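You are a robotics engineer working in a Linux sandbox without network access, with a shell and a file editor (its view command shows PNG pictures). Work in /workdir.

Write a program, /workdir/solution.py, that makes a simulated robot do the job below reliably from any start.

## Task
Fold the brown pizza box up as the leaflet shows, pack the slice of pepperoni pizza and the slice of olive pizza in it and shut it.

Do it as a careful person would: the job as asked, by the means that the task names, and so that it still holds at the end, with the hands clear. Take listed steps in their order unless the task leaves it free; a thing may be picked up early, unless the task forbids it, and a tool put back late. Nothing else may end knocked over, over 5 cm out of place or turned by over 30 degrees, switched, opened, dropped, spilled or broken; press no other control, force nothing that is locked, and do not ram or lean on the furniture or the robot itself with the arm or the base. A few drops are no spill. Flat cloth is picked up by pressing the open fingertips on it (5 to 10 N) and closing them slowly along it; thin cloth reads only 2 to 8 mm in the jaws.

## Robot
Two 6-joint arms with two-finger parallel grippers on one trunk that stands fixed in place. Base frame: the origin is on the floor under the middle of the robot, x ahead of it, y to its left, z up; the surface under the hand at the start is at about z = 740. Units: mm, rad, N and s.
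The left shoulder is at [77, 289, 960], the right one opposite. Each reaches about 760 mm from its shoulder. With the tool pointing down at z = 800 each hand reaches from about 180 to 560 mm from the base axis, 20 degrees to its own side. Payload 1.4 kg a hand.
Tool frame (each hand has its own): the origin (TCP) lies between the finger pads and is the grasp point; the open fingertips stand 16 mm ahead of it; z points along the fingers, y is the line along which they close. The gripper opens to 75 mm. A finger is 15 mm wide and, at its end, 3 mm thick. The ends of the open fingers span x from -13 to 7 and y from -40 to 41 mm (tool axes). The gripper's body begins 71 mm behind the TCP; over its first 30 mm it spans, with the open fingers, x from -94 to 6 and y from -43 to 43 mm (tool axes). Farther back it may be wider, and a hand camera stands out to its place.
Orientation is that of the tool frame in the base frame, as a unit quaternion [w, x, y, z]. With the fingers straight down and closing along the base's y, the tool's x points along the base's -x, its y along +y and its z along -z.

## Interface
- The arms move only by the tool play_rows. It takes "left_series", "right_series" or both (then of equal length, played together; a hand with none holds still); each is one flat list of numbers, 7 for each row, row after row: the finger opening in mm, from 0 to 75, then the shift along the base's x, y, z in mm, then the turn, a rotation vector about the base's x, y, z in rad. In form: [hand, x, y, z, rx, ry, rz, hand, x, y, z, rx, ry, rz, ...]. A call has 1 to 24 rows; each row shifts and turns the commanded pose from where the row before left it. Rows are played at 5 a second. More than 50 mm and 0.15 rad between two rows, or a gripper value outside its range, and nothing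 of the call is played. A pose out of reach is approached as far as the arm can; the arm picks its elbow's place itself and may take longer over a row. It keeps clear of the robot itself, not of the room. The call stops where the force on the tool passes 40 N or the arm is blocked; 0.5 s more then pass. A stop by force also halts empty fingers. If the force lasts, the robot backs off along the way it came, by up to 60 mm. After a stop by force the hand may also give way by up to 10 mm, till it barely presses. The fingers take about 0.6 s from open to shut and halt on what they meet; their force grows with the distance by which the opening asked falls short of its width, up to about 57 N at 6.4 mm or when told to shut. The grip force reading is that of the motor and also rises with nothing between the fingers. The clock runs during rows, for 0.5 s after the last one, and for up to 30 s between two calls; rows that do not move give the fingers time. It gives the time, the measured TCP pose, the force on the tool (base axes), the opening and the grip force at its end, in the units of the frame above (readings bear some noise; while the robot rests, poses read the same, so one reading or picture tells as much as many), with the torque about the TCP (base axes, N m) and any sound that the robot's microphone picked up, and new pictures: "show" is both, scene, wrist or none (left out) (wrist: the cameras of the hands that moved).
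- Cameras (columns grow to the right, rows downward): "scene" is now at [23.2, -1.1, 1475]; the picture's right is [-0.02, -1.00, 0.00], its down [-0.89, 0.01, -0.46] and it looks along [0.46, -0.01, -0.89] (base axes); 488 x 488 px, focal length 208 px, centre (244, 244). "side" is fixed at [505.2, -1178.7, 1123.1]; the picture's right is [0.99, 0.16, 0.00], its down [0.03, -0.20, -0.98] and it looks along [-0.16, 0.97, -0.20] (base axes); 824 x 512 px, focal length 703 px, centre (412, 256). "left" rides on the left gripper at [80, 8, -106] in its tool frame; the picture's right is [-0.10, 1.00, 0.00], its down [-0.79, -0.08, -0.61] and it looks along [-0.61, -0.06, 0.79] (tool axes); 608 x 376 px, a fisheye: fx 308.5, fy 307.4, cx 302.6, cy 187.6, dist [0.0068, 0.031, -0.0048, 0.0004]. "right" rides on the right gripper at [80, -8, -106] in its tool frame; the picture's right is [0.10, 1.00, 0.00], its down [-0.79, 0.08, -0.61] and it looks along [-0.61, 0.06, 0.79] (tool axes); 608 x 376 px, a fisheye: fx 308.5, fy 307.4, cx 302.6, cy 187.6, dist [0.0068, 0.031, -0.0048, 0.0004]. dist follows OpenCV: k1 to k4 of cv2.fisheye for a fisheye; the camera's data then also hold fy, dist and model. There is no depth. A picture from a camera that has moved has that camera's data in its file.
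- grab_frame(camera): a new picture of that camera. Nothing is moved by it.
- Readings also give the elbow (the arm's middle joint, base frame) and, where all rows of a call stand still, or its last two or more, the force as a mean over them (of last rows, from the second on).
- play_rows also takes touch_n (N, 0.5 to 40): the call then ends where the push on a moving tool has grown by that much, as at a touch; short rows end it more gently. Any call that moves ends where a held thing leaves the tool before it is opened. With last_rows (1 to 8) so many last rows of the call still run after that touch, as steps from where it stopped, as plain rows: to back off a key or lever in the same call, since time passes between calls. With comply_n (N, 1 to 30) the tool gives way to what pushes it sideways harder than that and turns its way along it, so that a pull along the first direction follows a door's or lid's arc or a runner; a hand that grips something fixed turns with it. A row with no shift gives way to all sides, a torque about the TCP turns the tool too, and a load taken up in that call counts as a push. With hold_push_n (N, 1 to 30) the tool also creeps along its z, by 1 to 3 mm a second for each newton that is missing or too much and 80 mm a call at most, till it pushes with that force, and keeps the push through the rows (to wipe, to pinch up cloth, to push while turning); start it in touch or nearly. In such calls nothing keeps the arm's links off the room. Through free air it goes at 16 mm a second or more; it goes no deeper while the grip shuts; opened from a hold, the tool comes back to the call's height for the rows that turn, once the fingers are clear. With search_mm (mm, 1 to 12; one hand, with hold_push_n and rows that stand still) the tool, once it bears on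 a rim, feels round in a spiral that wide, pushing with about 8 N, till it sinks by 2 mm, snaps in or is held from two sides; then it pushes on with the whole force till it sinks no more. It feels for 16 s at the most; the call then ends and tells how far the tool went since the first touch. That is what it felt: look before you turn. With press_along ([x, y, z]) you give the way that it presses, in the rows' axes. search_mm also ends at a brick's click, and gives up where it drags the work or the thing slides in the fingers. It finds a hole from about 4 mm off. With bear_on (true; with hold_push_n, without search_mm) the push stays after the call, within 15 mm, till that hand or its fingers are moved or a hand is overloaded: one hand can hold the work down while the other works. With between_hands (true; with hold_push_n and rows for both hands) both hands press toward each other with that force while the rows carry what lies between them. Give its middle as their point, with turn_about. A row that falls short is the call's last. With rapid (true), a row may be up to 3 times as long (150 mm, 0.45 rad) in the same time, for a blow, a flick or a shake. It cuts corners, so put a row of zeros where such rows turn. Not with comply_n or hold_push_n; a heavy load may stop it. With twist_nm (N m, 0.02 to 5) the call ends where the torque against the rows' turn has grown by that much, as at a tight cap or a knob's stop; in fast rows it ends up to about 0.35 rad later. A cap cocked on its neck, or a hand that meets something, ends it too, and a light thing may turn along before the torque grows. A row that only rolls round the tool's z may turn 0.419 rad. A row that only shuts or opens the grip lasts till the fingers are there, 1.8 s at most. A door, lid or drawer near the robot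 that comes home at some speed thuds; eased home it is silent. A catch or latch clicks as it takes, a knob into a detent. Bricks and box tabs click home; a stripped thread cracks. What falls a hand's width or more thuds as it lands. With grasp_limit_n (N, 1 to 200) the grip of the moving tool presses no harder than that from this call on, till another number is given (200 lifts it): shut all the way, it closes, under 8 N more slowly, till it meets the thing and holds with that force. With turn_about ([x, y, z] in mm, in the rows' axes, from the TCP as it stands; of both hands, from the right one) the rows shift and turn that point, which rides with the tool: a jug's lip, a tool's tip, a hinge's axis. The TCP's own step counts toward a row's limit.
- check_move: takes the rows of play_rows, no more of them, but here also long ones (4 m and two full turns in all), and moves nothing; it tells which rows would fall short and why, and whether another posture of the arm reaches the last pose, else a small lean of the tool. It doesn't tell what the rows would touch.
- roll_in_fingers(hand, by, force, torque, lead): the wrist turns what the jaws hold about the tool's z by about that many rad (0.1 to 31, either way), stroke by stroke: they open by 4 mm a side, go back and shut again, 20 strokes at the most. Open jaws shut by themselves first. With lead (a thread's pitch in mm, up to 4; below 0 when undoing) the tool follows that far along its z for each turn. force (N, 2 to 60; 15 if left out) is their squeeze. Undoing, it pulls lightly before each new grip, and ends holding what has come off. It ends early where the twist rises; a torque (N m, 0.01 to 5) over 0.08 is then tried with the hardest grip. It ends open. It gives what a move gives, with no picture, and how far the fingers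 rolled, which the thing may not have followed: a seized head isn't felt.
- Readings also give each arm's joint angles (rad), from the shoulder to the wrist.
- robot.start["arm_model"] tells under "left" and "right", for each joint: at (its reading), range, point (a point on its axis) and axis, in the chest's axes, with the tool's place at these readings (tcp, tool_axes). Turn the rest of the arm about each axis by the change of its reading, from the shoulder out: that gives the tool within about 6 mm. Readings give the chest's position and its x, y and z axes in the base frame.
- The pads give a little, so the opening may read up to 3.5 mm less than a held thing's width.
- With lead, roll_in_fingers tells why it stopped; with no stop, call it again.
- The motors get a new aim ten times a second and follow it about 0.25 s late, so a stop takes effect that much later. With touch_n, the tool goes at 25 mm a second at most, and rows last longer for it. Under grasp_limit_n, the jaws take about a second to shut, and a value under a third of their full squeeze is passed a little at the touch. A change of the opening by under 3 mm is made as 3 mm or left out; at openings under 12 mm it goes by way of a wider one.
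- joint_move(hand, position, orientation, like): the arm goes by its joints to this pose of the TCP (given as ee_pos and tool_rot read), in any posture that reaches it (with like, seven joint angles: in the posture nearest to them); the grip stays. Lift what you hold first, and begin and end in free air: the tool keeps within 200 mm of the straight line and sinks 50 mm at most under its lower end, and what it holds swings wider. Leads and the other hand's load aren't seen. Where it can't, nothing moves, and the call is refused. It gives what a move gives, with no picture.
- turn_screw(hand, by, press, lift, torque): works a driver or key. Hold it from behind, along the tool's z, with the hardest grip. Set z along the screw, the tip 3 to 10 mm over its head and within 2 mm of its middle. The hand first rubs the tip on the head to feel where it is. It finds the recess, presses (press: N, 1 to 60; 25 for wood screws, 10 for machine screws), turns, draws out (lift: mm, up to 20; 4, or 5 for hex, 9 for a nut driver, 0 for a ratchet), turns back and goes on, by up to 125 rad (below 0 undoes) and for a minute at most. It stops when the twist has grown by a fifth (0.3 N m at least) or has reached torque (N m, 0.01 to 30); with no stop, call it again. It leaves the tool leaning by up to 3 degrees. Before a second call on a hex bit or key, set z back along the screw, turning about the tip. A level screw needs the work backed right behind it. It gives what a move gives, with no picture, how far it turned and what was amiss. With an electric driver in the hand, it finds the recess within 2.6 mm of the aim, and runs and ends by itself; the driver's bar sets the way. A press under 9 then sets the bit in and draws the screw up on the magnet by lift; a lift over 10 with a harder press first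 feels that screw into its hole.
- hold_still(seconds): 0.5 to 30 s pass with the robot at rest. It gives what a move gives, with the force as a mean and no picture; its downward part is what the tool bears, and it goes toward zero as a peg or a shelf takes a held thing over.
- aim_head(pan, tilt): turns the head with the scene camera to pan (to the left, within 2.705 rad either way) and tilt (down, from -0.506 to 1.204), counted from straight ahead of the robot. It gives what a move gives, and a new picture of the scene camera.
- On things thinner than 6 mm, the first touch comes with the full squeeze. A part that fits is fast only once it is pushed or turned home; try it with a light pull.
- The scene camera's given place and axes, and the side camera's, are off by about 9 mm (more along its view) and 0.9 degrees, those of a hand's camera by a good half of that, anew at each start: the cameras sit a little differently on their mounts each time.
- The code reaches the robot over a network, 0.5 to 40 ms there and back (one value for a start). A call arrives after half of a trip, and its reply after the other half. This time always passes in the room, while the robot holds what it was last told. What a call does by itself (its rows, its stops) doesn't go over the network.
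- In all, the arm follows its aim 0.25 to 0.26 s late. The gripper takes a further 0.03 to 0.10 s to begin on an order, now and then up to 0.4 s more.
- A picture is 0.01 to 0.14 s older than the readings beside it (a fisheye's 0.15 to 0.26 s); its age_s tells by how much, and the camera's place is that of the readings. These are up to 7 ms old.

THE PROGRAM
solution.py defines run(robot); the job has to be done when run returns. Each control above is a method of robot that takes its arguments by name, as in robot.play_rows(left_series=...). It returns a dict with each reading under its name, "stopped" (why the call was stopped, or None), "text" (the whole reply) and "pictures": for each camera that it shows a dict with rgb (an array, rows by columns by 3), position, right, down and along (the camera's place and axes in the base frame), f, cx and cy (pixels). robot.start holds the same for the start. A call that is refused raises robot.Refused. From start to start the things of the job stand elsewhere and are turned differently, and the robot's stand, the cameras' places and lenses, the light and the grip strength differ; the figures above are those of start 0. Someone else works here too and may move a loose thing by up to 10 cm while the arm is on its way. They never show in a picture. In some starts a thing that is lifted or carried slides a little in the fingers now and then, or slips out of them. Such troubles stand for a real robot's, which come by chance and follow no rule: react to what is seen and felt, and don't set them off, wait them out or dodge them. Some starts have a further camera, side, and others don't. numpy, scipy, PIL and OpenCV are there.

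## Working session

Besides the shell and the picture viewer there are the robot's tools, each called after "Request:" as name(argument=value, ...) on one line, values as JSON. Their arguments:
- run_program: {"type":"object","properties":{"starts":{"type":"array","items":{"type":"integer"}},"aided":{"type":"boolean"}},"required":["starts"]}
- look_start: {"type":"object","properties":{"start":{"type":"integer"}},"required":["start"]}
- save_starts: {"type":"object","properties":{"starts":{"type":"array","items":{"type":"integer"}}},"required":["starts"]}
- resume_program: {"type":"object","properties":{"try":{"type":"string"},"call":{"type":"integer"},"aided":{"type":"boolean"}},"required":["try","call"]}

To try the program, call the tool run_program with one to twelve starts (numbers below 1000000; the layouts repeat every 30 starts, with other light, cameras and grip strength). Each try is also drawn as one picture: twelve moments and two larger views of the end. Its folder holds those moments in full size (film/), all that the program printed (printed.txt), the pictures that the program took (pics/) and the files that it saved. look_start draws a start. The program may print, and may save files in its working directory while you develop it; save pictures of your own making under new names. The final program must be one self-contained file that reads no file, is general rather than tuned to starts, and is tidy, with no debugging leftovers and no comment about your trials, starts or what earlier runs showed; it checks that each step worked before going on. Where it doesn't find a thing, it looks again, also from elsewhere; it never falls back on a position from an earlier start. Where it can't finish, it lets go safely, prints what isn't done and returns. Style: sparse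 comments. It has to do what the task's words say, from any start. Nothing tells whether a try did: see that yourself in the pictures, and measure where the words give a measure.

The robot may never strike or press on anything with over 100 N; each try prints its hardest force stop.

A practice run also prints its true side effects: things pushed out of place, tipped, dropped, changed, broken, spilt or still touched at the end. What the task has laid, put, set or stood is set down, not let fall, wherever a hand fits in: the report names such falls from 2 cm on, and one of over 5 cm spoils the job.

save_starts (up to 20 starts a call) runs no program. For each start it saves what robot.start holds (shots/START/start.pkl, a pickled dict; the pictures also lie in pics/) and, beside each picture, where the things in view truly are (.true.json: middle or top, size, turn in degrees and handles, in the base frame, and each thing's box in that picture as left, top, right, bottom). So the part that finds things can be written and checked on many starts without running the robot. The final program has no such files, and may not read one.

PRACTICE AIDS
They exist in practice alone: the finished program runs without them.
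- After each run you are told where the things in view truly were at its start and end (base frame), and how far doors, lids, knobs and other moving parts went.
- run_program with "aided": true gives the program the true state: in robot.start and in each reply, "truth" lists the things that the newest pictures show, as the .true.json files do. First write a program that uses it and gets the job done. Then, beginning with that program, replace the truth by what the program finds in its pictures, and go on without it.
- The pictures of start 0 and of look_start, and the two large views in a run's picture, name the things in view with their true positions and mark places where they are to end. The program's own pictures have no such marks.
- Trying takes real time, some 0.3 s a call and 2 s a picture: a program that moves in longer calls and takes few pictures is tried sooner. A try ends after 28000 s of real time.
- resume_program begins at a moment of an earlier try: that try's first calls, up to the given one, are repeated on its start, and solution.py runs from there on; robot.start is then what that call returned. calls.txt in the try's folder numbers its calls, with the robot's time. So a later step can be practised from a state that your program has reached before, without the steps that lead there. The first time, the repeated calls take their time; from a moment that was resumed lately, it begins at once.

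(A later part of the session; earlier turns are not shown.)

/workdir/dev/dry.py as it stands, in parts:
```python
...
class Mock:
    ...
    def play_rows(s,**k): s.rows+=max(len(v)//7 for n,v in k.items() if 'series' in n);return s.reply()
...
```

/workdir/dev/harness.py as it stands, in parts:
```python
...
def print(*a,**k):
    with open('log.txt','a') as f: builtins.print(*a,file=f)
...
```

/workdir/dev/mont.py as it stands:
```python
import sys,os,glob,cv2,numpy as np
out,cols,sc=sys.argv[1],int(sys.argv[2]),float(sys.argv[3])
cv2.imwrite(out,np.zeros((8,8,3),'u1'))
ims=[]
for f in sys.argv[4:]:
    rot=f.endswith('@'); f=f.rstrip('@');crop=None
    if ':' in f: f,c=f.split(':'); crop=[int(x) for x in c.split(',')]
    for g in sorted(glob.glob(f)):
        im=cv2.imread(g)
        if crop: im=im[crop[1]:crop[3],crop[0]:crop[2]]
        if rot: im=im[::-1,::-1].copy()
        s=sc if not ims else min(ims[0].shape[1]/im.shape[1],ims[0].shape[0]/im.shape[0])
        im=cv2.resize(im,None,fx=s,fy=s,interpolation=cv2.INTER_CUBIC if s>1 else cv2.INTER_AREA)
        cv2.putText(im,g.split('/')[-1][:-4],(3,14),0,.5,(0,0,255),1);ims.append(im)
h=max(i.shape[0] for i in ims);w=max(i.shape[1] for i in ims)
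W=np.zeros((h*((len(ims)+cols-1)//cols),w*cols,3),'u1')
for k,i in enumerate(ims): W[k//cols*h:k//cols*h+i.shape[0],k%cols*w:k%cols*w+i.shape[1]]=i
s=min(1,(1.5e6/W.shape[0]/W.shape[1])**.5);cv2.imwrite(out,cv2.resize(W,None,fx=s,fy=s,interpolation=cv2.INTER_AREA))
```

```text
truly, at the start (base frame, mm): brown pizza box middle [340.0, 199.0, 741.0], turned 7.0 degrees; slice of pepperoni pizza middle [507.0, -149.0, 761.0], turned -82.0 degrees; brown pizza box inside top [339.0, 201.0, 743.0], turned 7.0 degrees; slice of olive pizza middle [472.0, -48.0, 761.0], turned 100.0 degrees; brown pizza box right side middle [449.0, 213.0, 741.0], turned to 0.0 degrees (shut 90.0, open 0.0); brown pizza box front wall middle [353.0, 85.0, 741.0], turned to -0.0 degrees (shut 90.0, open 0.0); brown pizza box left side middle [230.0, 186.0, 741.0], turned to 0.0 degrees (shut 90.0, open 0.0); brown pizza box back wall middle [326.0, 314.0, 741.0], turned to -0.0 degrees (shut 90.0, open 0.0); brown pizza box wall top middle [357.0, 57.0, 741.0], turned to -0.0 degrees (shut 90.0, open 0.0); brown pizza box right front ear middle [463.0, 96.0, 741.0], turned to -0.0 degrees (shut 90.0, open 0.0); brown pizza box left front ear middle [244.0, 70.0, 741.0], turned to -0.0 degrees (shut 90.0, open 0.0); brown pizza box inner wall middle [360.0, 31.0, 741.0], turned to 0.0 degrees (shut 90.0, open 0.0); brown pizza box right back ear middle [436.0, 327.0, 741.0], turned to 0.0 degrees (shut 90.0, open 0.0); brown pizza box left back ear middle [216.0, 301.0, 741.0], turned to 0.0 degrees (shut 90.0, open 0.0); brown pizza box lid middle [313.0, 424.0, 741.0], turned to 0.0 degrees (shut 90.0, open 0.0); brown pizza box right lid wing middle [412.0, 439.0, 741.0], turned to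 0.0 degrees (shut 90.0, open 0.0)
truly, at the end (base frame, mm): brown pizza box middle [338.0, 144.0, 741.0], turned 3.0 degrees; slice of pepperoni pizza middle [327.0, 112.0, 752.0], turned 93.0 degrees; brown pizza box inside top [338.0, 146.0, 743.0], turned 3.0 degrees; slice of olive pizza middle [341.0, 175.0, 752.0], turned -85.0 degrees; brown pizza box left back ear middle [273.0, 229.0, 766.0], turned to 89.5 degrees (shut 90.0, open 0.0); brown pizza box back wall middle [332.0, 237.0, 766.0], turned to 87.5 degrees (shut 90.0, open 0.0); brown pizza box right back ear middle [392.0, 236.0, 766.0], turned to 89.5 degrees (shut 90.0, open 0.0); brown pizza box lid middle [337.0, 151.0, 786.0], turned to 94.7 degrees (shut 90.0, open 0.0); brown pizza box left lid wing middle [257.0, 144.0, 767.0], turned to 92.8 degrees (shut 90.0, open 0.0); brown pizza box left side middle [251.0, 139.0, 766.0], turned to 89.6 degrees (shut 90.0, open 0.0); brown pizza box right lid wing middle [419.0, 154.0, 767.0], turned to 90.3 degrees (shut 90.0, open 0.0); brown pizza box right side middle [424.0, 149.0, 766.0], turned to 89.6 degrees (shut 90.0, open 0.0)
truly, parts that move: brown pizza box right side turns from 90 (shut) to 0 (open) degrees: 0 at the start, 0 to 137.7 on the way, 89.6 at the end; brown pizza box front wall turns from 90 (shut) to 0 (open) degrees: -0 at the start, -0.3 to 90.9 on the way, 89.4 at the end; brown pizza box left side turns from 90 (shut) to 0 (open) degrees: 0 at the start, 0 to 137.1 on the way, 89.6 at the end; brown pizza box back wall turns from 90 (shut) to 0 (open) degrees: -0 at the start, -0.7 to 90.5 on the way, 87.5 at the end; brown pizza box wall top turns from 90 (shut) to 0 (open) degrees: -0 at the start, -0.2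 to 98.6 on the way, 89.5 at the end; brown pizza box right front ear turns from 90 (shut) to 0 (open) degrees: -0 at the start, -6.2 to 171.6 on the way, 89.6 at the end; brown pizza box left front ear turns from 90 (shut) to 0 (open) degrees: -0 at the start, -4.9 to 172 on the way, 89.6 at the end; brown pizza box inner wall turns from 90 (shut) to 0 (open) degrees: 0 at the start, 0 to 108.8 on the way, 89.7 at the end
Trouble: stopped in row 5 (right hand): the held thing left the tool; the commanded pose is now the measured one
The box is folded, packed and shut.

start 295: the program ran to its end; ended at 1829 s after 894 calls; force stops 1, the hardest at 40 N; side effects: none; picture: runs/127_start295/film.png
truly, at the start (base frame, mm): brown pizza box middle [401.0, 110.0, 741.0], turned -9.0 degrees; slice of pepperoni pizza middle [339.0, -191.0, 761.0], turned 108.0 degrees; brown pizza box inside top [401.0, 112.0, 743.0], turned -9.0 degrees; slice of olive pizza middle [390.0, -285.0, 761.0], turned -70.0 degrees; wooden serving board middle [365.0, -238.0, 746.0], turned -152.0 degrees; brown pizza box left side middle [292.0, 128.0, 741.0], turned to 0.0 degrees (shut 90.0, open 0.0); brown pizza box left front ear middle [273.0, 12.0, 741.0], turned to -0.0 degrees (shut 90.0, open 0.0); brown pizza box front wall middle [382.0, -4.0, 741.0], turned to -0.0 degrees (shut 90.0, open 0.0); brown pizza box wall top middle [377.0, -31.0, 741.0], turned to -0.0 degrees (shut 90.0, open 0.0); brown pizza box left back ear middle [311.0, 242.0, 741.0], turned to 0.0 degrees (shut 90.0, open 0.0); brown pizza box inner wall middle [373.0, -58.0, 741.0], turned to 0.0 degrees (shut 90.0, open 0.0); brown pizza box back wall middle [420.0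, 224.0, 741.0], turned to -0.0 degrees (shut 90.0, open 0.0); brown pizza box right side middle [510.0, 92.0, 741.0], turned to 0.0 degrees (shut 90.0, open 0.0); brown pizza box right front ear middle [491.0, -24.0, 741.0], turned to -0.0 degrees (shut 90.0, open 0.0); brown pizza box right back ear middle [529.0, 206.0, 741.0], turned to 0.0 degrees (shut 90.0, open 0.0); brown pizza box left lid wing middle [339.0, 353.0, 741.0], turned to 0.0 degrees (shut 90.0, open 0.0)
truly, at the end (base frame, mm): brown pizza box middle [335.0, 108.0, 741.0], turned -3.0 degrees; slice of pepperoni pizza middle [323.0, 72.0, 752.0], turned 57.0 degrees; brown pizza box inside top [335.0, 109.0, 743.0], turned -3.0 degrees; slice of olive pizza middle [373.0, 114.0, 752.0], turned 28.0 degrees; brown pizza box left back ear middle [280.0, 199.0, 766.0], turned to 89.4 degrees (shut 90.0, open 0.0); brown pizza box back wall middle [339.0, 200.0, 766.0], turned to 87.5 degrees (shut 90.0, open 0.0); wooden serving board middle [365.0, -238.0, 746.0], turned -152.0 degrees; brown pizza box right back ear middle [399.0, 193.0, 766.0], turned to 89.4 degrees (shut 90.0, open 0.0); brown pizza box left lid wing middle [253.0, 116.0, 767.0], turned to 91.8 degrees (shut 90.0, open 0.0); brown pizza box lid middle [335.0, 115.0, 786.0], turned to 94.7 degrees (shut 90.0, open 0.0); brown pizza box left side middle [248.0, 112.0, 766.0], turned to 89.6 degrees (shut 90.0, open 0.0)
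truly, parts that move: brown pizza box left side turns from 90 (shut) to 0 (open) degrees: 0 at the start, 0 to 128.9 on the way, 89.6 at the end; brown pizza box left front ear turns from 90 (shut) to 0 (open) degrees: -0 at the start, -0 to 172 on the way, 89.6 at the end; brown pizza box front wall turns from 90 (shut) to 0 (open) degrees: -0 at the start, -0 to 91.3 on the way, 89.4 at the end; brown pizza box wall top turns from 90 (shut) to 0 (open) degrees: -0 at the start, -0.3 to 98.2 on the way, 89.1 at the end; brown pizza box left back ear turns from 90 (shut) to 0 (open) degrees: 0 at the start, 0 to 172 on the way, 89.4 at the end; brown pizza box inner wall turns from 90 (shut) to 0 (open) degrees: 0 at the start, 0 to 110.8 on the way, 90.1 at the end; brown pizza box back wall turns from 90 (shut) to 0 (open) degrees: -0 at the start, -0.5 to 90.5 on the way, 87.5 at the end; brown pizza box right side turns from 90 (shut) to 0 (open) degrees: 0 at the start, 0 to 138.3 on the way, 89.7 at the end
Trouble: stopped in row 17 (left hand): the force on the tool passed its limit at 40 N (the readings are from after the stop); the commanded pose is now the measured one
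Trouble: there is no clear way for the right arm
The box is folded, packed and shut.

start 296: the program ran to its end; ended at 1547 s after 714 calls; force stops 0; side effects: none; picture: runs/127_start296/film.png
truly, at the start (base frame, mm): brown pizza box middle [371.0, 133.0, 741.0], turned -3.0 degrees; slice of pepperoni pizza middle [511.0, -207.0, 761.0], turned -36.0 degrees; brown pizza box inside top [372.0, 135.0, 743.0], turned -3.0 degrees; slice of olive pizza middle [414.0, -161.0, 761.0], turned 146.0 degrees; brown pizza box left side middle [261.0, 139.0, 741.0], turned to 0.0 degrees (shut 90.0, open 0.0); wooden serving board middle [462.0, -184.0, 746.0], turned 64.0 degrees; brown pizza box left front ear middle [256.0, 21.0, 741.0], turned to -0.0 degrees (shut 90.0, open 0.0); brown pizza box front wall middle [366.0, 18.0, 741.0], turned to -0.0 degrees (shut 90.0, open 0.0); brown pizza box wall top middle [365.0, -10.0, 741.0], turned to -0.0 degrees (shut 90.0, open 0.0); brown pizza box inner wall middle [364.0, -36.0, 741.0], turned to 0.0 degrees (shut 90.0, open 0.0); brown pizza box left back ear middle [266.0, 254.0, 741.0], turned to 0.0 degrees (shut 90.0, open 0.0); brown pizza box back wall middle [377.0, 249.0, 741.0], turned to -0.0 degrees (shut 90.0, open 0.0); brown pizza box right side middle [482.0, 128.0, 741.0], turned to 0.0 degrees (shut 90.0, open 0.0); brown pizza box right front ear middle [476.0, 11.0, 741.0], turned to -0.0 degrees (shut 90.0, open 0.0); brown pizza box right back ear middle [487.0, 243.0, 741.0], turned to 0.0 degrees (shut 90.0, open 0.0); brown pizza box left lid wing middle [281.0, 367.0, 741.0], turned to 0.0 degrees (shut 90.0, open 0.0)
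truly, at the end (base frame, mm): brown pizza box middle [315.0, 117.0, 741.0], turned 10.0 degrees; slice of pepperoni pizza middle [352.0, 130.0, 752.0], turned 40.0 degrees; brown pizza box inside top [314.0, 118.0, 743.0], turned 10.0 degrees; slice of olive pizza middle [314.0, 80.0, 752.0], turned 72.0 degrees; brown pizza box back wall middle [299.0, 208.0, 766.0], turned to 87.5 degrees (shut 90.0, open 0.0); brown pizza box left back ear middle [241.0, 194.0, 766.0], turned to 89.5 degrees (shut 90.0, open 0.0); brown pizza box right back ear middle [358.0, 214.0, 766.0], turned to 89.4 degrees (shut 90.0, open 0.0); brown pizza box lid middle [314.0, 124.0, 786.0], turned to 94.7 degrees (shut 90.0, open 0.0); brown pizza box left lid wing middle [234.0, 108.0, 767.0], turned to 92.8 degrees (shut 90.0, open 0.0); wooden serving board middle [462.0, -184.0, 746.0], turned 64.0 degrees; brown pizza box left side middle [229.0, 102.0, 766.0], turned to 89.6 degrees (shut 90.0, open 0.0); brown pizza box right lid wing middle [395.0, 135.0, 767.0], turned to 90.1 degrees (shut 90.0, open 0.0)
truly, parts that move: brown pizza box left side turns from 90 (shut) to 0 (open) degrees: 0 at the start, 0 to 135.9 on the way, 89.6 at the end; brown pizza box left front ear turns from 90 (shut) to 0 (open) degrees: -0 at the start, -2.7 to 172 on the way, 89.6 at the end; brown pizza box front wall turns from 90 (shut) to 0 (open) degrees: -0 at the start, -0.4 to 91.1 on the way, 89.4 at the end; brown pizza box wall top turns from 90 (shut) to 0 (open) degrees: -0 at the start, -0.2 to 97.5 on the way, 89.8 at the end; brown pizza box inner wall turns from 90 (shut) to 0 (open) degrees: 0 at the start, 0 to 104.3 on the way, 89.4 at the end; brown pizza box left back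 ear turns from 90 (shut) to 0 (open) degrees: 0 at the start, -2.6 to 172 on the way, 89.5 at the end; brown pizza box back wall turns from 90 (shut) to 0 (open) degrees: -0 at the start, -0.4 to 90.5 on the way, 87.5 at the end; brown pizza box right side turns from 90 (shut) to 0 (open) degrees: 0 at the start, 0 to 134.4 on the way, 89.9 at the end
The box is folded, packed and shut.

start 297: the program ran to its end; ended at 1694 s after 792 calls; force stops 0; side effects: none; picture: runs/127_start297/film.png
truly, at the start (base frame, mm): brown pizza box middle [375.0, 116.0, 741.0], turned 14.0 degrees; slice of pepperoni pizza middle [649.0, -202.0, 761.0], turned 0.0 degrees; brown pizza box inside top [375.0, 118.0, 743.0], turned 14.0 degrees; slice of olive pizza middle [544.0, -220.0, 761.0], turned -178.0 degrees; brown pizza box left side middle [268.0, 90.0, 741.0], turned to 0.0 degrees (shut 90.0, open 0.0); brown pizza box left front ear middle [295.0, -24.0, 741.0], turned to -0.0 degrees (shut 90.0, open 0.0); brown pizza box front wall middle [402.0, 4.0, 741.0], turned to -0.0 degrees (shut 90.0, open 0.0); brown pizza box left back ear middle [241.0, 202.0, 741.0], turned to 0.0 degrees (shut 90.0, open 0.0); brown pizza box back wall middle [348.0, 229.0, 741.0], turned to -0.0 degrees (shut 90.0, open 0.0); brown pizza box wall top middle [409.0, -23.0, 741.0], turned to -0.0 degrees (shut 90.0, open 0.0); brown pizza box right side middle [483.0, 142.0, 741.0], turned to 0.0 degrees (shut 90.0, open 0.0); brown pizza box inner wall middle [415.0, -49.0, 741.0], turned to 0.0 degrees (shut 90.0, open 0.0); brown pizza box right front ear middle [510.0, 28.0, 741.0], turned to -0.0 degrees (shut 90.0, open 0.0); brown pizza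 box right back ear middle [455.0, 254.0, 741.0], turned to 0.0 degrees (shut 90.0, open 0.0); brown pizza box left lid wing middle [223.0, 315.0, 741.0], turned to 0.0 degrees (shut 90.0, open 0.0); brown pizza box lid middle [322.0, 336.0, 741.0], turned to 0.0 degrees (shut 90.0, open 0.0)
truly, at the end (base frame, mm): brown pizza box middle [405.0, 73.0, 741.0], turned 8.0 degrees; slice of pepperoni pizza middle [443.0, 89.0, 752.0], turned 39.0 degrees; brown pizza box inside top [405.0, 74.0, 743.0], turned 8.0 degrees; slice of olive pizza middle [407.0, 37.0, 752.0], turned 69.0 degrees; brown pizza box left back ear middle [334.0, 152.0, 766.0], turned to 89.5 degrees (shut 90.0, open 0.0); brown pizza box back wall middle [393.0, 164.0, 766.0], turned to 87.5 degrees (shut 90.0, open 0.0); brown pizza box right back ear middle [452.0, 168.0, 766.0], turned to 89.4 degrees (shut 90.0, open 0.0)
truly, parts that move: brown pizza box left side turns from 90 (shut) to 0 (open) degrees: 0 at the start, 0 to 137.5 on the way, 89.6 at the end; brown pizza box left front ear turns from 90 (shut) to 0 (open) degrees: -0 at the start, -5.3 to 170.2 on the way, 89.6 at the end; brown pizza box front wall turns from 90 (shut) to 0 (open) degrees: -0 at the start, -0 to 91.3 on the way, 89.4 at the end; brown pizza box left back ear turns from 90 (shut) to 0 (open) degrees: 0 at the start, -5.3 to 172 on the way, 89.5 at the end; brown pizza box back wall turns from 90 (shut) to 0 (open) degrees: -0 at the start, -1.1 to 90.5 on the way, 87.5 at the end; brown pizza box wall top turns from 90 (shut) to 0 (open) degrees: -0 at the start, -0.2 to 97.6 on the way, 90.4 at the end; brown pizza box right side turns from 90 (shut) to 0 (open) degrees: 0 at the start, 0 to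 137.1 on the way, 89.8 at the end; brown pizza box inner wall turns from 90 (shut) to 0 (open) degrees: 0 at the start, 0 to 104.6 on the way, 88.7 at the end
Trouble: the front wall stayed down
The box is folded, packed and shut.

start 298: the program ran to its end; ended at 1644 s after 760 calls; force stops 0; side effects: pizza olive broken; picture: runs/127_start298/film.png
truly, at the start (base frame, mm): brown pizza box middle [394.0, 239.0, 741.0], turned 26.0 degrees; slice of pepperoni pizza middle [422.0, -131.0, 761.0], turned -159.0 degrees; brown pizza box inside top [394.0, 241.0, 743.0], turned 26.0 degrees; slice of olive pizza middle [513.0, -75.0, 761.0], turned 23.0 degrees; brown pizza box left side middle [295.0, 191.0, 741.0], turned to 0.0 degrees (shut 90.0, open 0.0); brown pizza box left back ear middle [244.0, 294.0, 741.0], turned to 0.0 degrees (shut 90.0, open 0.0); brown pizza box back wall middle [344.0, 343.0, 741.0], turned to -0.0 degrees (shut 90.0, open 0.0); brown pizza box left front ear middle [346.0, 85.0, 741.0], turned to -0.0 degrees (shut 90.0, open 0.0); brown pizza box front wall middle [445.0, 135.0, 741.0], turned to -0.0 degrees (shut 90.0, open 0.0); wooden serving board middle [468.0, -103.0, 746.0], turned -59.0 degrees; brown pizza box wall top middle [457.0, 110.0, 741.0], turned to -0.0 degrees (shut 90.0, open 0.0); brown pizza box right side middle [494.0, 288.0, 741.0], turned to -0.0 degrees (shut 90.0, open 0.0); brown pizza box inner wall middle [469.0, 86.0, 741.0], turned to 0.0 degrees (shut 90.0, open 0.0); brown pizza box right back ear middle [443.0, 391.0, 741.0], turned to 0.0 degrees (shut 90.0, open 0.0); brown pizza box right front ear middle [545.0, 182.0, 741.0], turned to -0.0 degrees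 (shut 90.0, open 0.0); brown pizza box left lid wing middle [203.0, 401.0, 741.0], turned to 0.0 degrees (shut 90.0, open 0.0)
truly, at the end (base frame, mm): brown pizza box middle [342.0, 93.0, 741.0], turned 7.0 degrees; slice of pepperoni pizza middle [347.0, 135.0, 752.0], turned -111.0 degrees; brown pizza box inside top [342.0, 95.0, 743.0], turned 7.0 degrees; slice of olive pizza middle [343.0, 58.0, 752.0], turned 67.0 degrees; brown pizza box left back ear middle [272.0, 174.0, 766.0], turned to 89.5 degrees (shut 90.0, open 0.0); brown pizza box back wall middle [331.0, 185.0, 766.0], turned to 87.5 degrees (shut 90.0, open 0.0); brown pizza box right back ear middle [391.0, 188.0, 765.0], turned to 89.4 degrees (shut 90.0, open 0.0); brown pizza box lid middle [341.0, 100.0, 786.0], turned to 94.7 degrees (shut 90.0, open 0.0); brown pizza box left lid wing middle [261.0, 88.0, 767.0], turned to 92.3 degrees (shut 90.0, open 0.0); brown pizza box left side middle [256.0, 83.0, 766.0], turned to 89.6 degrees (shut 90.0, open 0.0)
truly, parts that move: brown pizza box left side turns from 90 (shut) to 0 (open) degrees: 0 at the start, 0 to 128.4 on the way, 89.6 at the end; brown pizza box left back ear turns from 90 (shut) to 0 (open) degrees: 0 at the start, 0 to 172 on the way, 89.5 at the end; brown pizza box back wall turns from 90 (shut) to 0 (open) degrees: -0 at the start, -0.9 to 90.5 on the way, 87.5 at the end; brown pizza box left front ear turns from 90 (shut) to 0 (open) degrees: -0 at the start, -0 to 172 on the way, 89.6 at the end; brown pizza box front wall turns from 90 (shut) to 0 (open) degrees: -0 at the start, -0.7 to 91 on the way, 89.4 at the end; brown pizza box wall top turns from 90 (shut) to 0 (open) degrees: -0 at the start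, -0.3 to 98 on the way, 89.1 at the end; brown pizza box right side turns from 90 (shut) to 0 (open) degrees: -0 at the start, -0 to 139 on the way, 90 at the end; brown pizza box inner wall turns from 90 (shut) to 0 (open) degrees: 0 at the start, 0 to 110.8 on the way, 90 at the end
Trouble: the slice has moved
The box is folded, packed and shut.

start 299: the program ran to its end; ended at 1593 s after 701 calls; force stops 1, the hardest at 40 N; side effects: none; picture: runs/127_start299/film.png
truly, at the start (base frame, mm): brown pizza box middle [416.0, 128.0, 741.0], turned 34.0 degrees; slice of pepperoni pizza middle [379.0, -212.0, 761.0], turned 155.0 degrees; brown pizza box inside top [415.0, 129.0, 743.0], turned 34.0 degrees; slice of olive pizza middle [482.0, -239.0, 761.0], turned -23.0 degrees; brown pizza box left side middle [324.0, 66.0, 741.0], turned to 0.0 degrees (shut 90.0, open 0.0); brown pizza box left back ear middle [260.0, 161.0, 741.0], turned to 0.0 degrees (shut 90.0, open 0.0); brown pizza box left front ear middle [391.0, -31.0, 741.0], turned to -0.0 degrees (shut 90.0, open 0.0); brown pizza box back wall middle [351.0, 224.0, 741.0], turned to -0.0 degrees (shut 90.0, open 0.0); brown pizza box front wall middle [481.0, 32.0, 741.0], turned to -0.0 degrees (shut 90.0, open 0.0); brown pizza box wall top middle [496.0, 9.0, 741.0], turned to -0.0 degrees (shut 90.0, open 0.0); brown pizza box inner wall middle [512.0, -13.0, 741.0], turned to 0.0 degrees (shut 90.0, open 0.0); brown pizza box right side middle [507.0, 190.0, 741.0], turned to 0.0 degrees (shut 90.0, open 0.0); brown pizza box left lid wing middle [204.0, 261.0, 741.0], turned to 0.0 degrees (shut 90.0, open 0.0); brown pizza box right back ear middle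 [443.0, 285.0, 741.0], turned to 0.0 degrees (shut 90.0, open 0.0); brown pizza box lid middle [289.0, 315.0, 741.0], turned to 0.0 degrees (shut 90.0, open 0.0); brown pizza box right front ear middle [573.0, 93.0, 741.0], turned to -0.0 degrees (shut 90.0, open 0.0)
truly, at the end (base frame, mm): brown pizza box middle [324.0, 124.0, 741.0], turned -8.0 degrees; slice of pepperoni pizza middle [316.0, 94.0, 752.0], turned 51.0 degrees; brown pizza box inside top [325.0, 126.0, 743.0], turned -8.0 degrees; slice of olive pizza middle [372.0, 125.0, 752.0], turned 22.0 degrees; brown pizza box left back ear middle [278.0, 220.0, 766.0], turned to 89.4 degrees (shut 90.0, open 0.0); brown pizza box back wall middle [338.0, 216.0, 766.0], turned to 87.5 degrees (shut 90.0, open 0.0); brown pizza box right back ear middle [396.0, 203.0, 765.0], turned to 89.4 degrees (shut 90.0, open 0.0); brown pizza box left lid wing middle [245.0, 141.0, 767.0], turned to 92.0 degrees (shut 90.0, open 0.0); wooden serving board middle [430.0, -225.0, 746.0], turned -105.0 degrees; brown pizza box left side middle [239.0, 137.0, 766.0], turned to 89.6 degrees (shut 90.0, open 0.0); brown pizza box lid middle [326.0, 131.0, 786.0], turned to 94.7 degrees (shut 90.0, open 0.0)
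truly, parts that move: brown pizza box left side turns from 90 (shut) to 0 (open) degrees: 0 at the start, 0 to 137.7 on the way, 89.6 at the end; brown pizza box left back ear turns from 90 (shut) to 0 (open) degrees: 0 at the start, -5.2 to 166.3 on the way, 89.4 at the end; brown pizza box left front ear turns from 90 (shut) to 0 (open) degrees: -0 at the start, -5.2 to 172 on the way, 89.6 at the end; brown pizza box back wall turns from 90 (shut) to 0 (open) degrees: -0 at the start, -0.7 to 90.5 on the way, 87.5 at the end; brown pizza box front wall turns from 90 (shut) to 0 (open) degrees: -0 at the start, -0.2 to 91.3 on the way, 89.4 at the end; brown pizza box wall top turns from 90 (shut) to 0 (open) degrees: -0 at the start, -0.3 to 97.4 on the way, 89.2 at the end; brown pizza box inner wall turns from 90 (shut) to 0 (open) degrees: 0 at the start, 0 to 110 on the way, 90 at the end; brown pizza box right side turns from 90 (shut) to 0 (open) degrees: 0 at the start, 0 to 138.7 on the way, 90.1 at the end
Trouble: stopped in row 17 (left hand): the force on the tool passed its limit at 40 N (the readings are from after the stop); the commanded pose is now the measured one
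The box is folded, packed and shut.
```

```bash
cd /workdir; d=runs/127_start298; ls $d/pics | grep png | tail -48 | tr '\n' ' '; echo; awk '$1>560{printf "%s:%s%s ", $1, $2, substr($4,1,1)}' $d/calls.txt | cut -c1-2300; cat $(ls $d/pics/*.json | tail -1) | tr -d ' \n' | cut -c1-400
```

```text
541_left.png 549_left.png 559_left.png 570_left.png 571_scene.png 576_right.png 583_left.png 598_right.png 601_right.png 602_scene.png 606_left.png 619_left.png 623_right.png 629_right.png 633_right.png 639_right.png 651_left.png 655_right.png 659_left.png 663_right.png 664_scene.png 667_right.png 673_right.png 677_right.png 683_right.png 686_right.png 688_right.png 698_right.png 702_left.png 704_left.png 708_right.png 709_scene.png 713_left.png 720_left.png 725_right.png 730_right.png 733_right.png 739_right.png 742_right.png 744_right.png 752_right.png 758_left.png 760_left.png 761_scene.png 766_right.png 779_right.png 808_right.png 810_right.png 
561:1305.1p 562:1306.5p 563:1307.4p 564:1308.3p 565:1309.2p 566:1312.3p 567:1313.2p 568:1316.7p 569:1317.7p 570:1320.9p 571:1320.9g 572:1324.4p 573:1329.8p 574:1330.8p 575:1330.8g 576:1332.7p 577:1333.6p 578:1334.5p 579:1335.4p 580:1336.3p 581:1336.3g 582:1337.3p 583:1338.2p 584:1339.2p 585:1339.2g 586:1340.8p 587:1346.3p 588:1350.6p 589:1352.1p 590:1353.0p 591:1353.0g 592:1356.9p 593:1357.7p 594:1358.7p 595:1359.6p 596:1361.3p 597:1362.6p 598:1364.5p 599:1370.1p 600:1373.2p 601:1374.2p 602:1374.2g 603:1377.5p 604:1381.4p 605:1382.3p 606:1382.3g 607:1386.7p 608:1389.8p 609:1390.8p 610:1390.8g 611:1394.3p 612:1397.5p 613:1398.4p 614:1398.4g 615:1398.9g 616:1405.0p 617:1406.0p 618:1406.0g 619:1408.5p 620:1409.4p 621:1410.3p 622:1411.2p 623:1412.1p 624:1412.2g 625:1413.3p 626:1414.2p 627:1415.1p 628:1415.1g 629:1416.7p 630:1421.8p 631:1426.2p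 632:1427.7p 633:1428.6p 634:1428.6g 635:1431.7p 636:1435.0p 637:1435.0g 638:1436.2p 639:1436.2g 640:1437.9p 641:1438.8p 642:1439.9p 643:1440.8p 644:1441.7p 645:1442.6p 646:1444.2p 647:1445.5p 648:1448.0p 649:1448.0g 650:1454.0p 651:1457.1p 652:1458.0p 653:1458.0g 654:1459.9p 655:1459.9g 656:1463.2p 657:1467.2p 658:1468.1p 659:1468.1g 660:1468.7g 661:1473.1p 662:1476.8p 663:1477.7p 664:1477.7g 665:1478.6p 666:1479.9p 667:1482.6p 668:1484.0p 669:1486.2p 670:1489.5p 671:1489.5g 672:1493.4p 673:1498.9p 674:1500.2p 675:1501.1p 676:1501.2g 677:1503.1p 678:1504.0p 679:1504.9p 680:1505.8p 681:1505.8g 682:1506.8p 683:1507.8p 684:1507.8g 685:1509.4p 686:1514.7p 687:1519.0p 688:1520.5p 689:1521.4p 690:1521.4g 691:1524.6p 692:1526.7p 693:1526.7g 694:1527.9p 695:1527.9g 696:1529.6p 697:1530.5p 698:1531.4p 699:1532.7p 700:1534.5p 701:1535.8p 702:1538.3p 703:1538.3g 704:1544.0p 705:1547.0p 706:1550.5p 707:1551.4p 708:1551.4g 709:1553.3p 710:1553.3g 711:1553.5g 712:1557.5p 713:1563.0p 714:1565.9p 715:1566.8p 716:1566.8g 717:1573.0p 718:1574.1p 719:1575.4p 720:1576.3p 721:1577.2p 722:1579.8p 723:1581.7p 724:1587.0p 725:1591.3p 726:1593.8p 727:1596.3p 728:1597.2p 729:1597.2g 730:1599.3p 731:1600.2p 732:1601.9p 733:1604.7p 734:1605.6p 735:1606.5p 736:1607.4p 737:1608.3p 738:1609.4p 739:1610.4p 740:1611.5p 741:1612.6p 742:1613.5p 743:1614.4p 744:1615.6p 745:1616.5p 746:1617.4p 747:1618.5p 748:1619.4p 749:1620.4p 750:1624.1p 751:1625.0p 752:1625
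{"position":[230.7,-39.7,1031.0],"right":[-0.2066,0.905,0.3717],"down":[0.7692,-0.0845,0.6333],"along":[0.6046,0.4168,-0.6788],"f":308.5,"cx":302.6,"cy":187.6,"fy":307.4,"dist":[0.0068,0.031,-0.0048,0.0004],"model":"fisheye","age_s":0.233}
```

```bash
cd /workdir && p=runs/127_start298/pics; python3 dev/mont.py /tmp/m.png 3 0.7 $p/{623,629,633,639,667,673,677,683,686,688,698,708}_right.png
```

```text
(no output)
```

View /tmp/m.png

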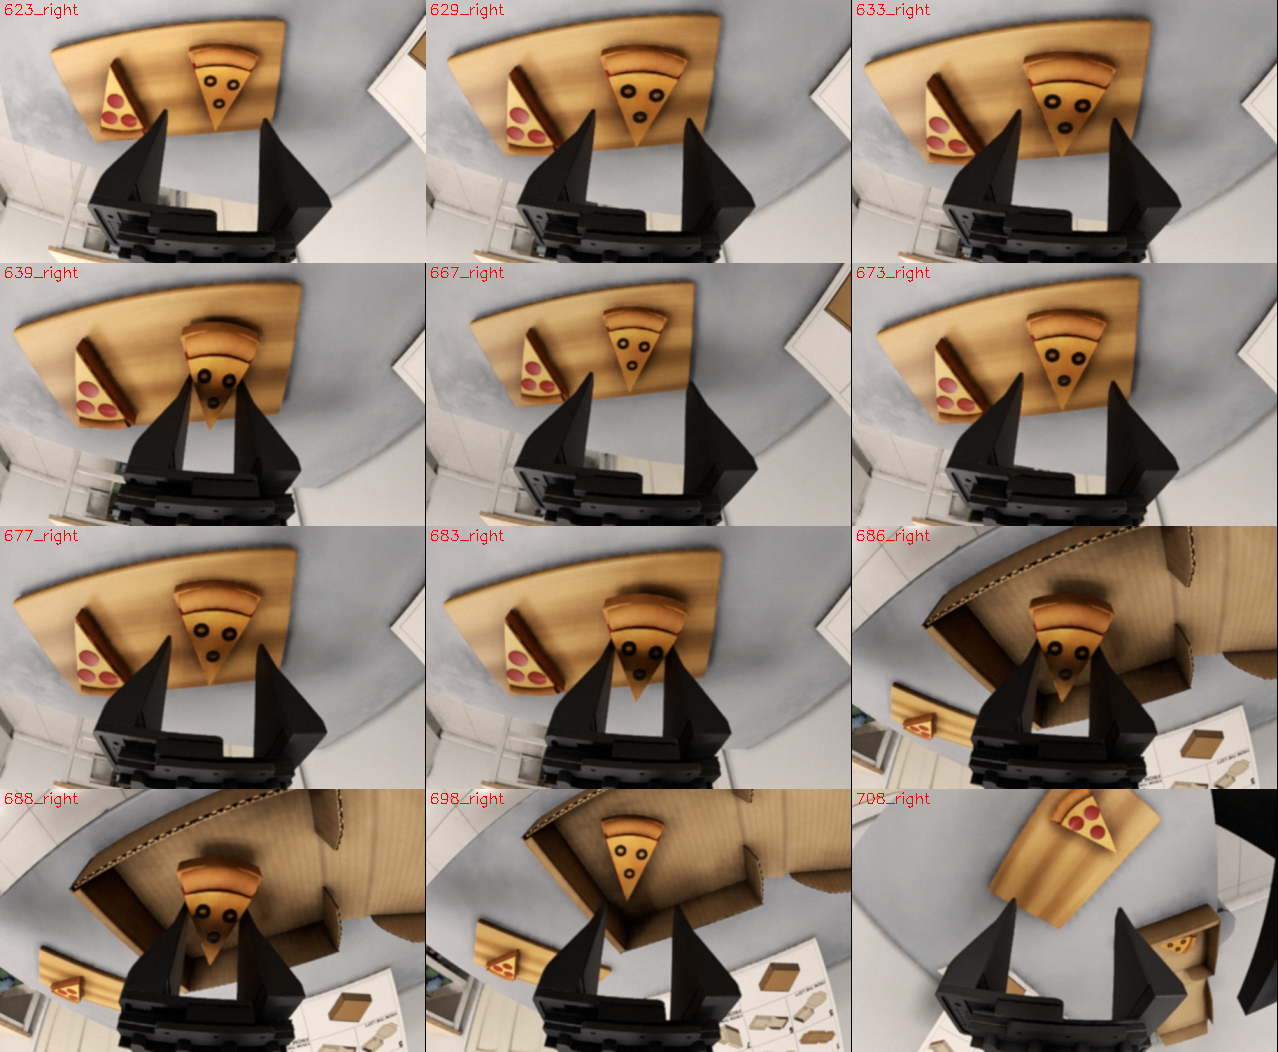

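```bash
cd /workdir; grep -h "^V " runs/114_start*/log.txt | awk '{printf "%s L%s o%s r%s %s/%s sq%s | ", $2,$4,$5,$6,$7,$8,$12} NR%4==0{print ""}' | head -14
cat > solution.py <<'P'
def run(robot):
    def go(opening, rows, limit, dz=0.3):
        return robot.play_rows(right_series=[v for i in range(rows) for v in (opening,0,0,dz*(-1)**i,0,0,0)], grasp_limit_n=limit)
    with open('log.txt','w') as f:
        for limit in (1,1.3,1.7,2.4,3.1,3.8):
            o=[]
            for rows in (2,4,6,8,12):
                r0=go(75,4,200,0);r=go(0,rows,limit)
                o.append(f"{r['clock']-r0['clock']:.1f}s:{r0['right_width']-r['right_width']:.1f}")
            print(limit,*o,file=f)
        for limit in (1,1.7,2.4):
            r0=go(75,4,200,0);o=[]
            for i in range(8):
                r=go(0,1,limit,0.3*(-1)**i);o.append(f"{r['clock']-r0['clock']:.1f}s:{r['right_width']:.1f}")
            print('short',limit,*o,file=f)
P
```

```text
p L4 o0.0 r0 43.4/4.4 sq0.853 | p L2 o0.0 r16 44.0/3.4 sq0.860 | p L1.3 o0.0 r16 48.4/1.3 sq0.935 | p L4 o46.5 r16 46.8/2.0 sq0.892 | 
p L2 o0.0 r16 43.2/3.8 sq0.842 | p L1.3 o0.0 r16 44.0/4.0 sq0.850 | p L4 o46.5 r16 45.0/3.6 sq0.861 | p L4 o0.0 r0 45.2/2.8 sq0.854 | 
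p L1.3 o0.0 r16 46.4/1.1 sq0.907 | p L4 o46.5 r16 46.8/0.9 sq0.909 | p L4 o0.0 r0 42.8/3.9 sq0.837 | p L2 o0.0 r16 43.6/4.0 sq0.840 | 
p L4 o46.5 r16 45.8/1.1 sq0.900 | p L4 o0.0 r0 43.2/3.2 sq0.838 | p L2 o0.0 r16 44.8/2.1 sq0.863 | p L1.3 o0.0 r16 43.8/3.1 sq0.844 | 
p L4 o0.0 r0 42.2/5.0 sq0.822 | p L2 o0.0 r16 45.8/2.1 sq0.878 | p L1.3 o0.0 r16 45.2/2.8 sq0.859 | p L4 o46.5 r16 47.0/2.1 sq0.874 | 
o L4 o0.0 r0 38.8/5.8 sq0.846 | o L2 o0.0 r16 40.8/3.5 sq0.882 | o L1.3 o0.0 r16 42.2/3.0 sq0.909 | o L4 o40.5 r16 41.6/2.9 sq0.892 | 
o L2 o0.0 r16 39.6/4.0 sq0.864 | o L1.3 o0.0 r16 42.8/0.8 sq0.934 | o L4 o40.5 r16 39.6/4.2 sq0.861 | o L4 o0.0 r0 41.2/2.8 sq0.892 | 
o L1.3 o0.0 r16 44.4/0.8 sq0.951 | o L4 o40.5 r16 40.6/3.5 sq0.871 | o L4 o0.0 r0 38.6/6.3 sq0.824 | o L2 o0.0 r16 40.4/4.9 sq0.852 | 
o L4 o40.5 r16 39.8/4.1 sq0.856 | o L4 o0.0 r0 39.8/4.2 sq0.858 | o L2 o0.0 r16 41.6/2.9 sq0.883 | o L1.3 o0.0 r16 43.8/1.0 sq0.922 | 
o L4 o0.0 r0 39.2/6.1 sq0.842 | o L2 o0.0 r16 43.6/1.3 sq0.930 | o L1.3 o0.0 r16 45.0/1.0 sq0.952 | o L4 o40.5 r16 40.6/2.2 sq0.849 | 
p L4 o0.0 r0 39.2/4.9 sq0.884 | p L2 o0.0 r16 42.6/2.2 sq0.939 | p L1.3 o0.0 r16 42.8/0.9 sq0.960 | p L4 o40.5 r16 40.9/1.2 sq0.897 | 
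p L2 o0.0 r16 37.5/1.9 sq0.897 | p L1.3 o0.0 r16 37.5/2.0 sq0.899 | p L4 o40.5 r16 39.8/1.1 sq0.950 | p L4 o0.0 r0 34.7/4.4 sq0.839 | 
p L1.3 o0.0 r16 33.9/5.9 sq0.808 | p L4 o40.5 r16 40.0/0.6 sq0.929 | p L4 o0.0 r0 35.3/4.8 sq0.831 | p L2 o0.0 r16 38.9/1.5 sq0.891 | 
p L4 o40.5 r16 40.0/0.8 sq0.914 | p L4 o0.0 r0 37.0/3.9 sq0.845 | p L2 o0.0 r16 37.5/3.5 sq0.854 | p L1.3 o0.0 r16 37.0/4.0 sq0.848 | 
```

Request:
run_program(starts=[289], aided=true)

```text
start 289: the program ran to its end; ended at 277 s after 87 calls; force stops 0; side effects: none; picture: runs/128_start289/film.png
truly, at the start (base frame, mm): brown pizza box middle [492.0, 319.0, 741.0], turned -15.0 degrees; slice of pepperoni pizza middle [543.0, -136.0, 761.0], turned -62.0 degrees; brown pizza box inside top [493.0, 321.0, 743.0], turned -15.0 degrees; slice of olive pizza middle [477.0, -52.0, 761.0], turned 120.0 degrees; brown pizza box left back ear middle [416.0, 459.0, 741.0], turned to 0.0 degrees (shut 90.0, open 0.0); brown pizza box left side middle [385.0, 348.0, 741.0], turned to 0.0 degrees (shut 90.0, open 0.0); brown pizza box left lid wing middle [455.0, 567.0, 741.0], turned to 0.0 degrees (shut 90.0, open 0.0); brown pizza box left front ear middle [355.0, 235.0, 741.0], turned to -0.0 degrees (shut 90.0, open 0.0); brown pizza box back wall middle [523.0, 431.0, 741.0], turned to -0.0 degrees (shut 90.0, open 0.0); brown pizza box lid middle [552.0, 537.0, 741.0], turned to 0.0 degrees (shut 90.0, open 0.0)
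truly, at the end (base frame, mm): brown pizza box middle [492.0, 319.0, 741.0], turned -15.0 degrees; slice of pepperoni pizza middle [543.0, -136.0, 761.0], turned -62.0 degrees; brown pizza box inside top [493.0, 321.0, 743.0], turned -15.0 degrees; slice of olive pizza middle [477.0, -52.0, 761.0], turned 120.0 degrees; brown pizza box left back ear middle [416.0, 459.0, 741.0], turned to 0.0 degrees (shut 90.0, open 0.0); brown pizza box left side middle [385.0, 348.0, 741.0], turned to 0.0 degrees (shut 90.0, open 0.0); brown pizza box left lid wing middle [455.0, 567.0, 741.0], turned to 0.0 degrees (shut 90.0, open 0.0); brown pizza box left front ear middle [355.0, 235.0, 741.0], turned to -0.0 degrees (shut 90.0, open 0.0); brown pizza box back wall middle [523.0, 431.0, 741.0], turned to -0.0 degrees (shut 90.0, open 0.0); brown pizza box lid middle [552.0, 537.0, 741.0], turned to 0.0 degrees (shut 90.0, open 0.0)
truly, parts that move: brown pizza box left back ear turns from 90 (shut) to 0 (open) degrees: 0 at the start, 0 to 0 on the way, 0 at the end; brown pizza box left side turns from 90 (shut) to 0 (open) degrees: 0 at the start, 0 to 0 on the way, 0 at the end; brown pizza box left lid wing turns from 90 (shut) to 0 (open) degrees: 0 at the start, 0 to 0 on the way, 0 at the end; brown pizza box left front ear turns from 90 (shut) to 0 (open) degrees: -0 at the start, -0 to -0 on the way, -0 at the end; brown pizza box back wall turns from 90 (shut) to 0 (open) degrees: -0 at the start, -0 to -0 on the way, -0 at the end; brown pizza box lid turns from 90 (shut) to 0 (open) degrees: 0 at the start, 0 to 0 on the way, 0 at the end
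```

```bash
cd /workdir && cat runs/128_start289/log.txt; cp solution.py exp/n7.py; cp old/final3.py solution.py
```

```text
1 5.5s:75.0 6.1s:74.7 6.1s:74.7 6.5s:75.0 7.5s:75.0
1.3 5.3s:74.7 5.9s:75.0 6.3s:75.0 6.5s:75.0 7.5s:74.5
1.7 5.4s:75.0 6.1s:75.0 6.3s:75.0 6.7s:74.5 7.4s:75.0
2.4 5.5s:74.5 5.8s:74.7 6.1s:75.0 6.6s:75.0 7.3s:74.7
3.1 5.4s:75.0 5.9s:74.7 6.1s:74.5 6.5s:74.5 7.4s:74.7
3.8 5.5s:75.0 5.7s:74.5 6.3s:75.0 6.5s:74.5 7.3s:74.7
short 1 5.1s:0.0 5.9s:0.0 6.6s:0.0 7.3s:0.0 8.0s:0.0 8.8s:0.0 9.5s:0.0 10.2s:0.0
short 1.7 5.1s:0.0 5.9s:0.0 6.6s:0.0 7.3s:0.0 8.1s:0.0 8.8s:0.0 9.5s:0.0 10.2s:0.0
short 2.4 5.2s:0.0 5.9s:0.0 6.6s:0.0 7.4s:0.0 8.1s:0.0 8.8s:0.0 9.5s:0.0 10.2s:0.0
```

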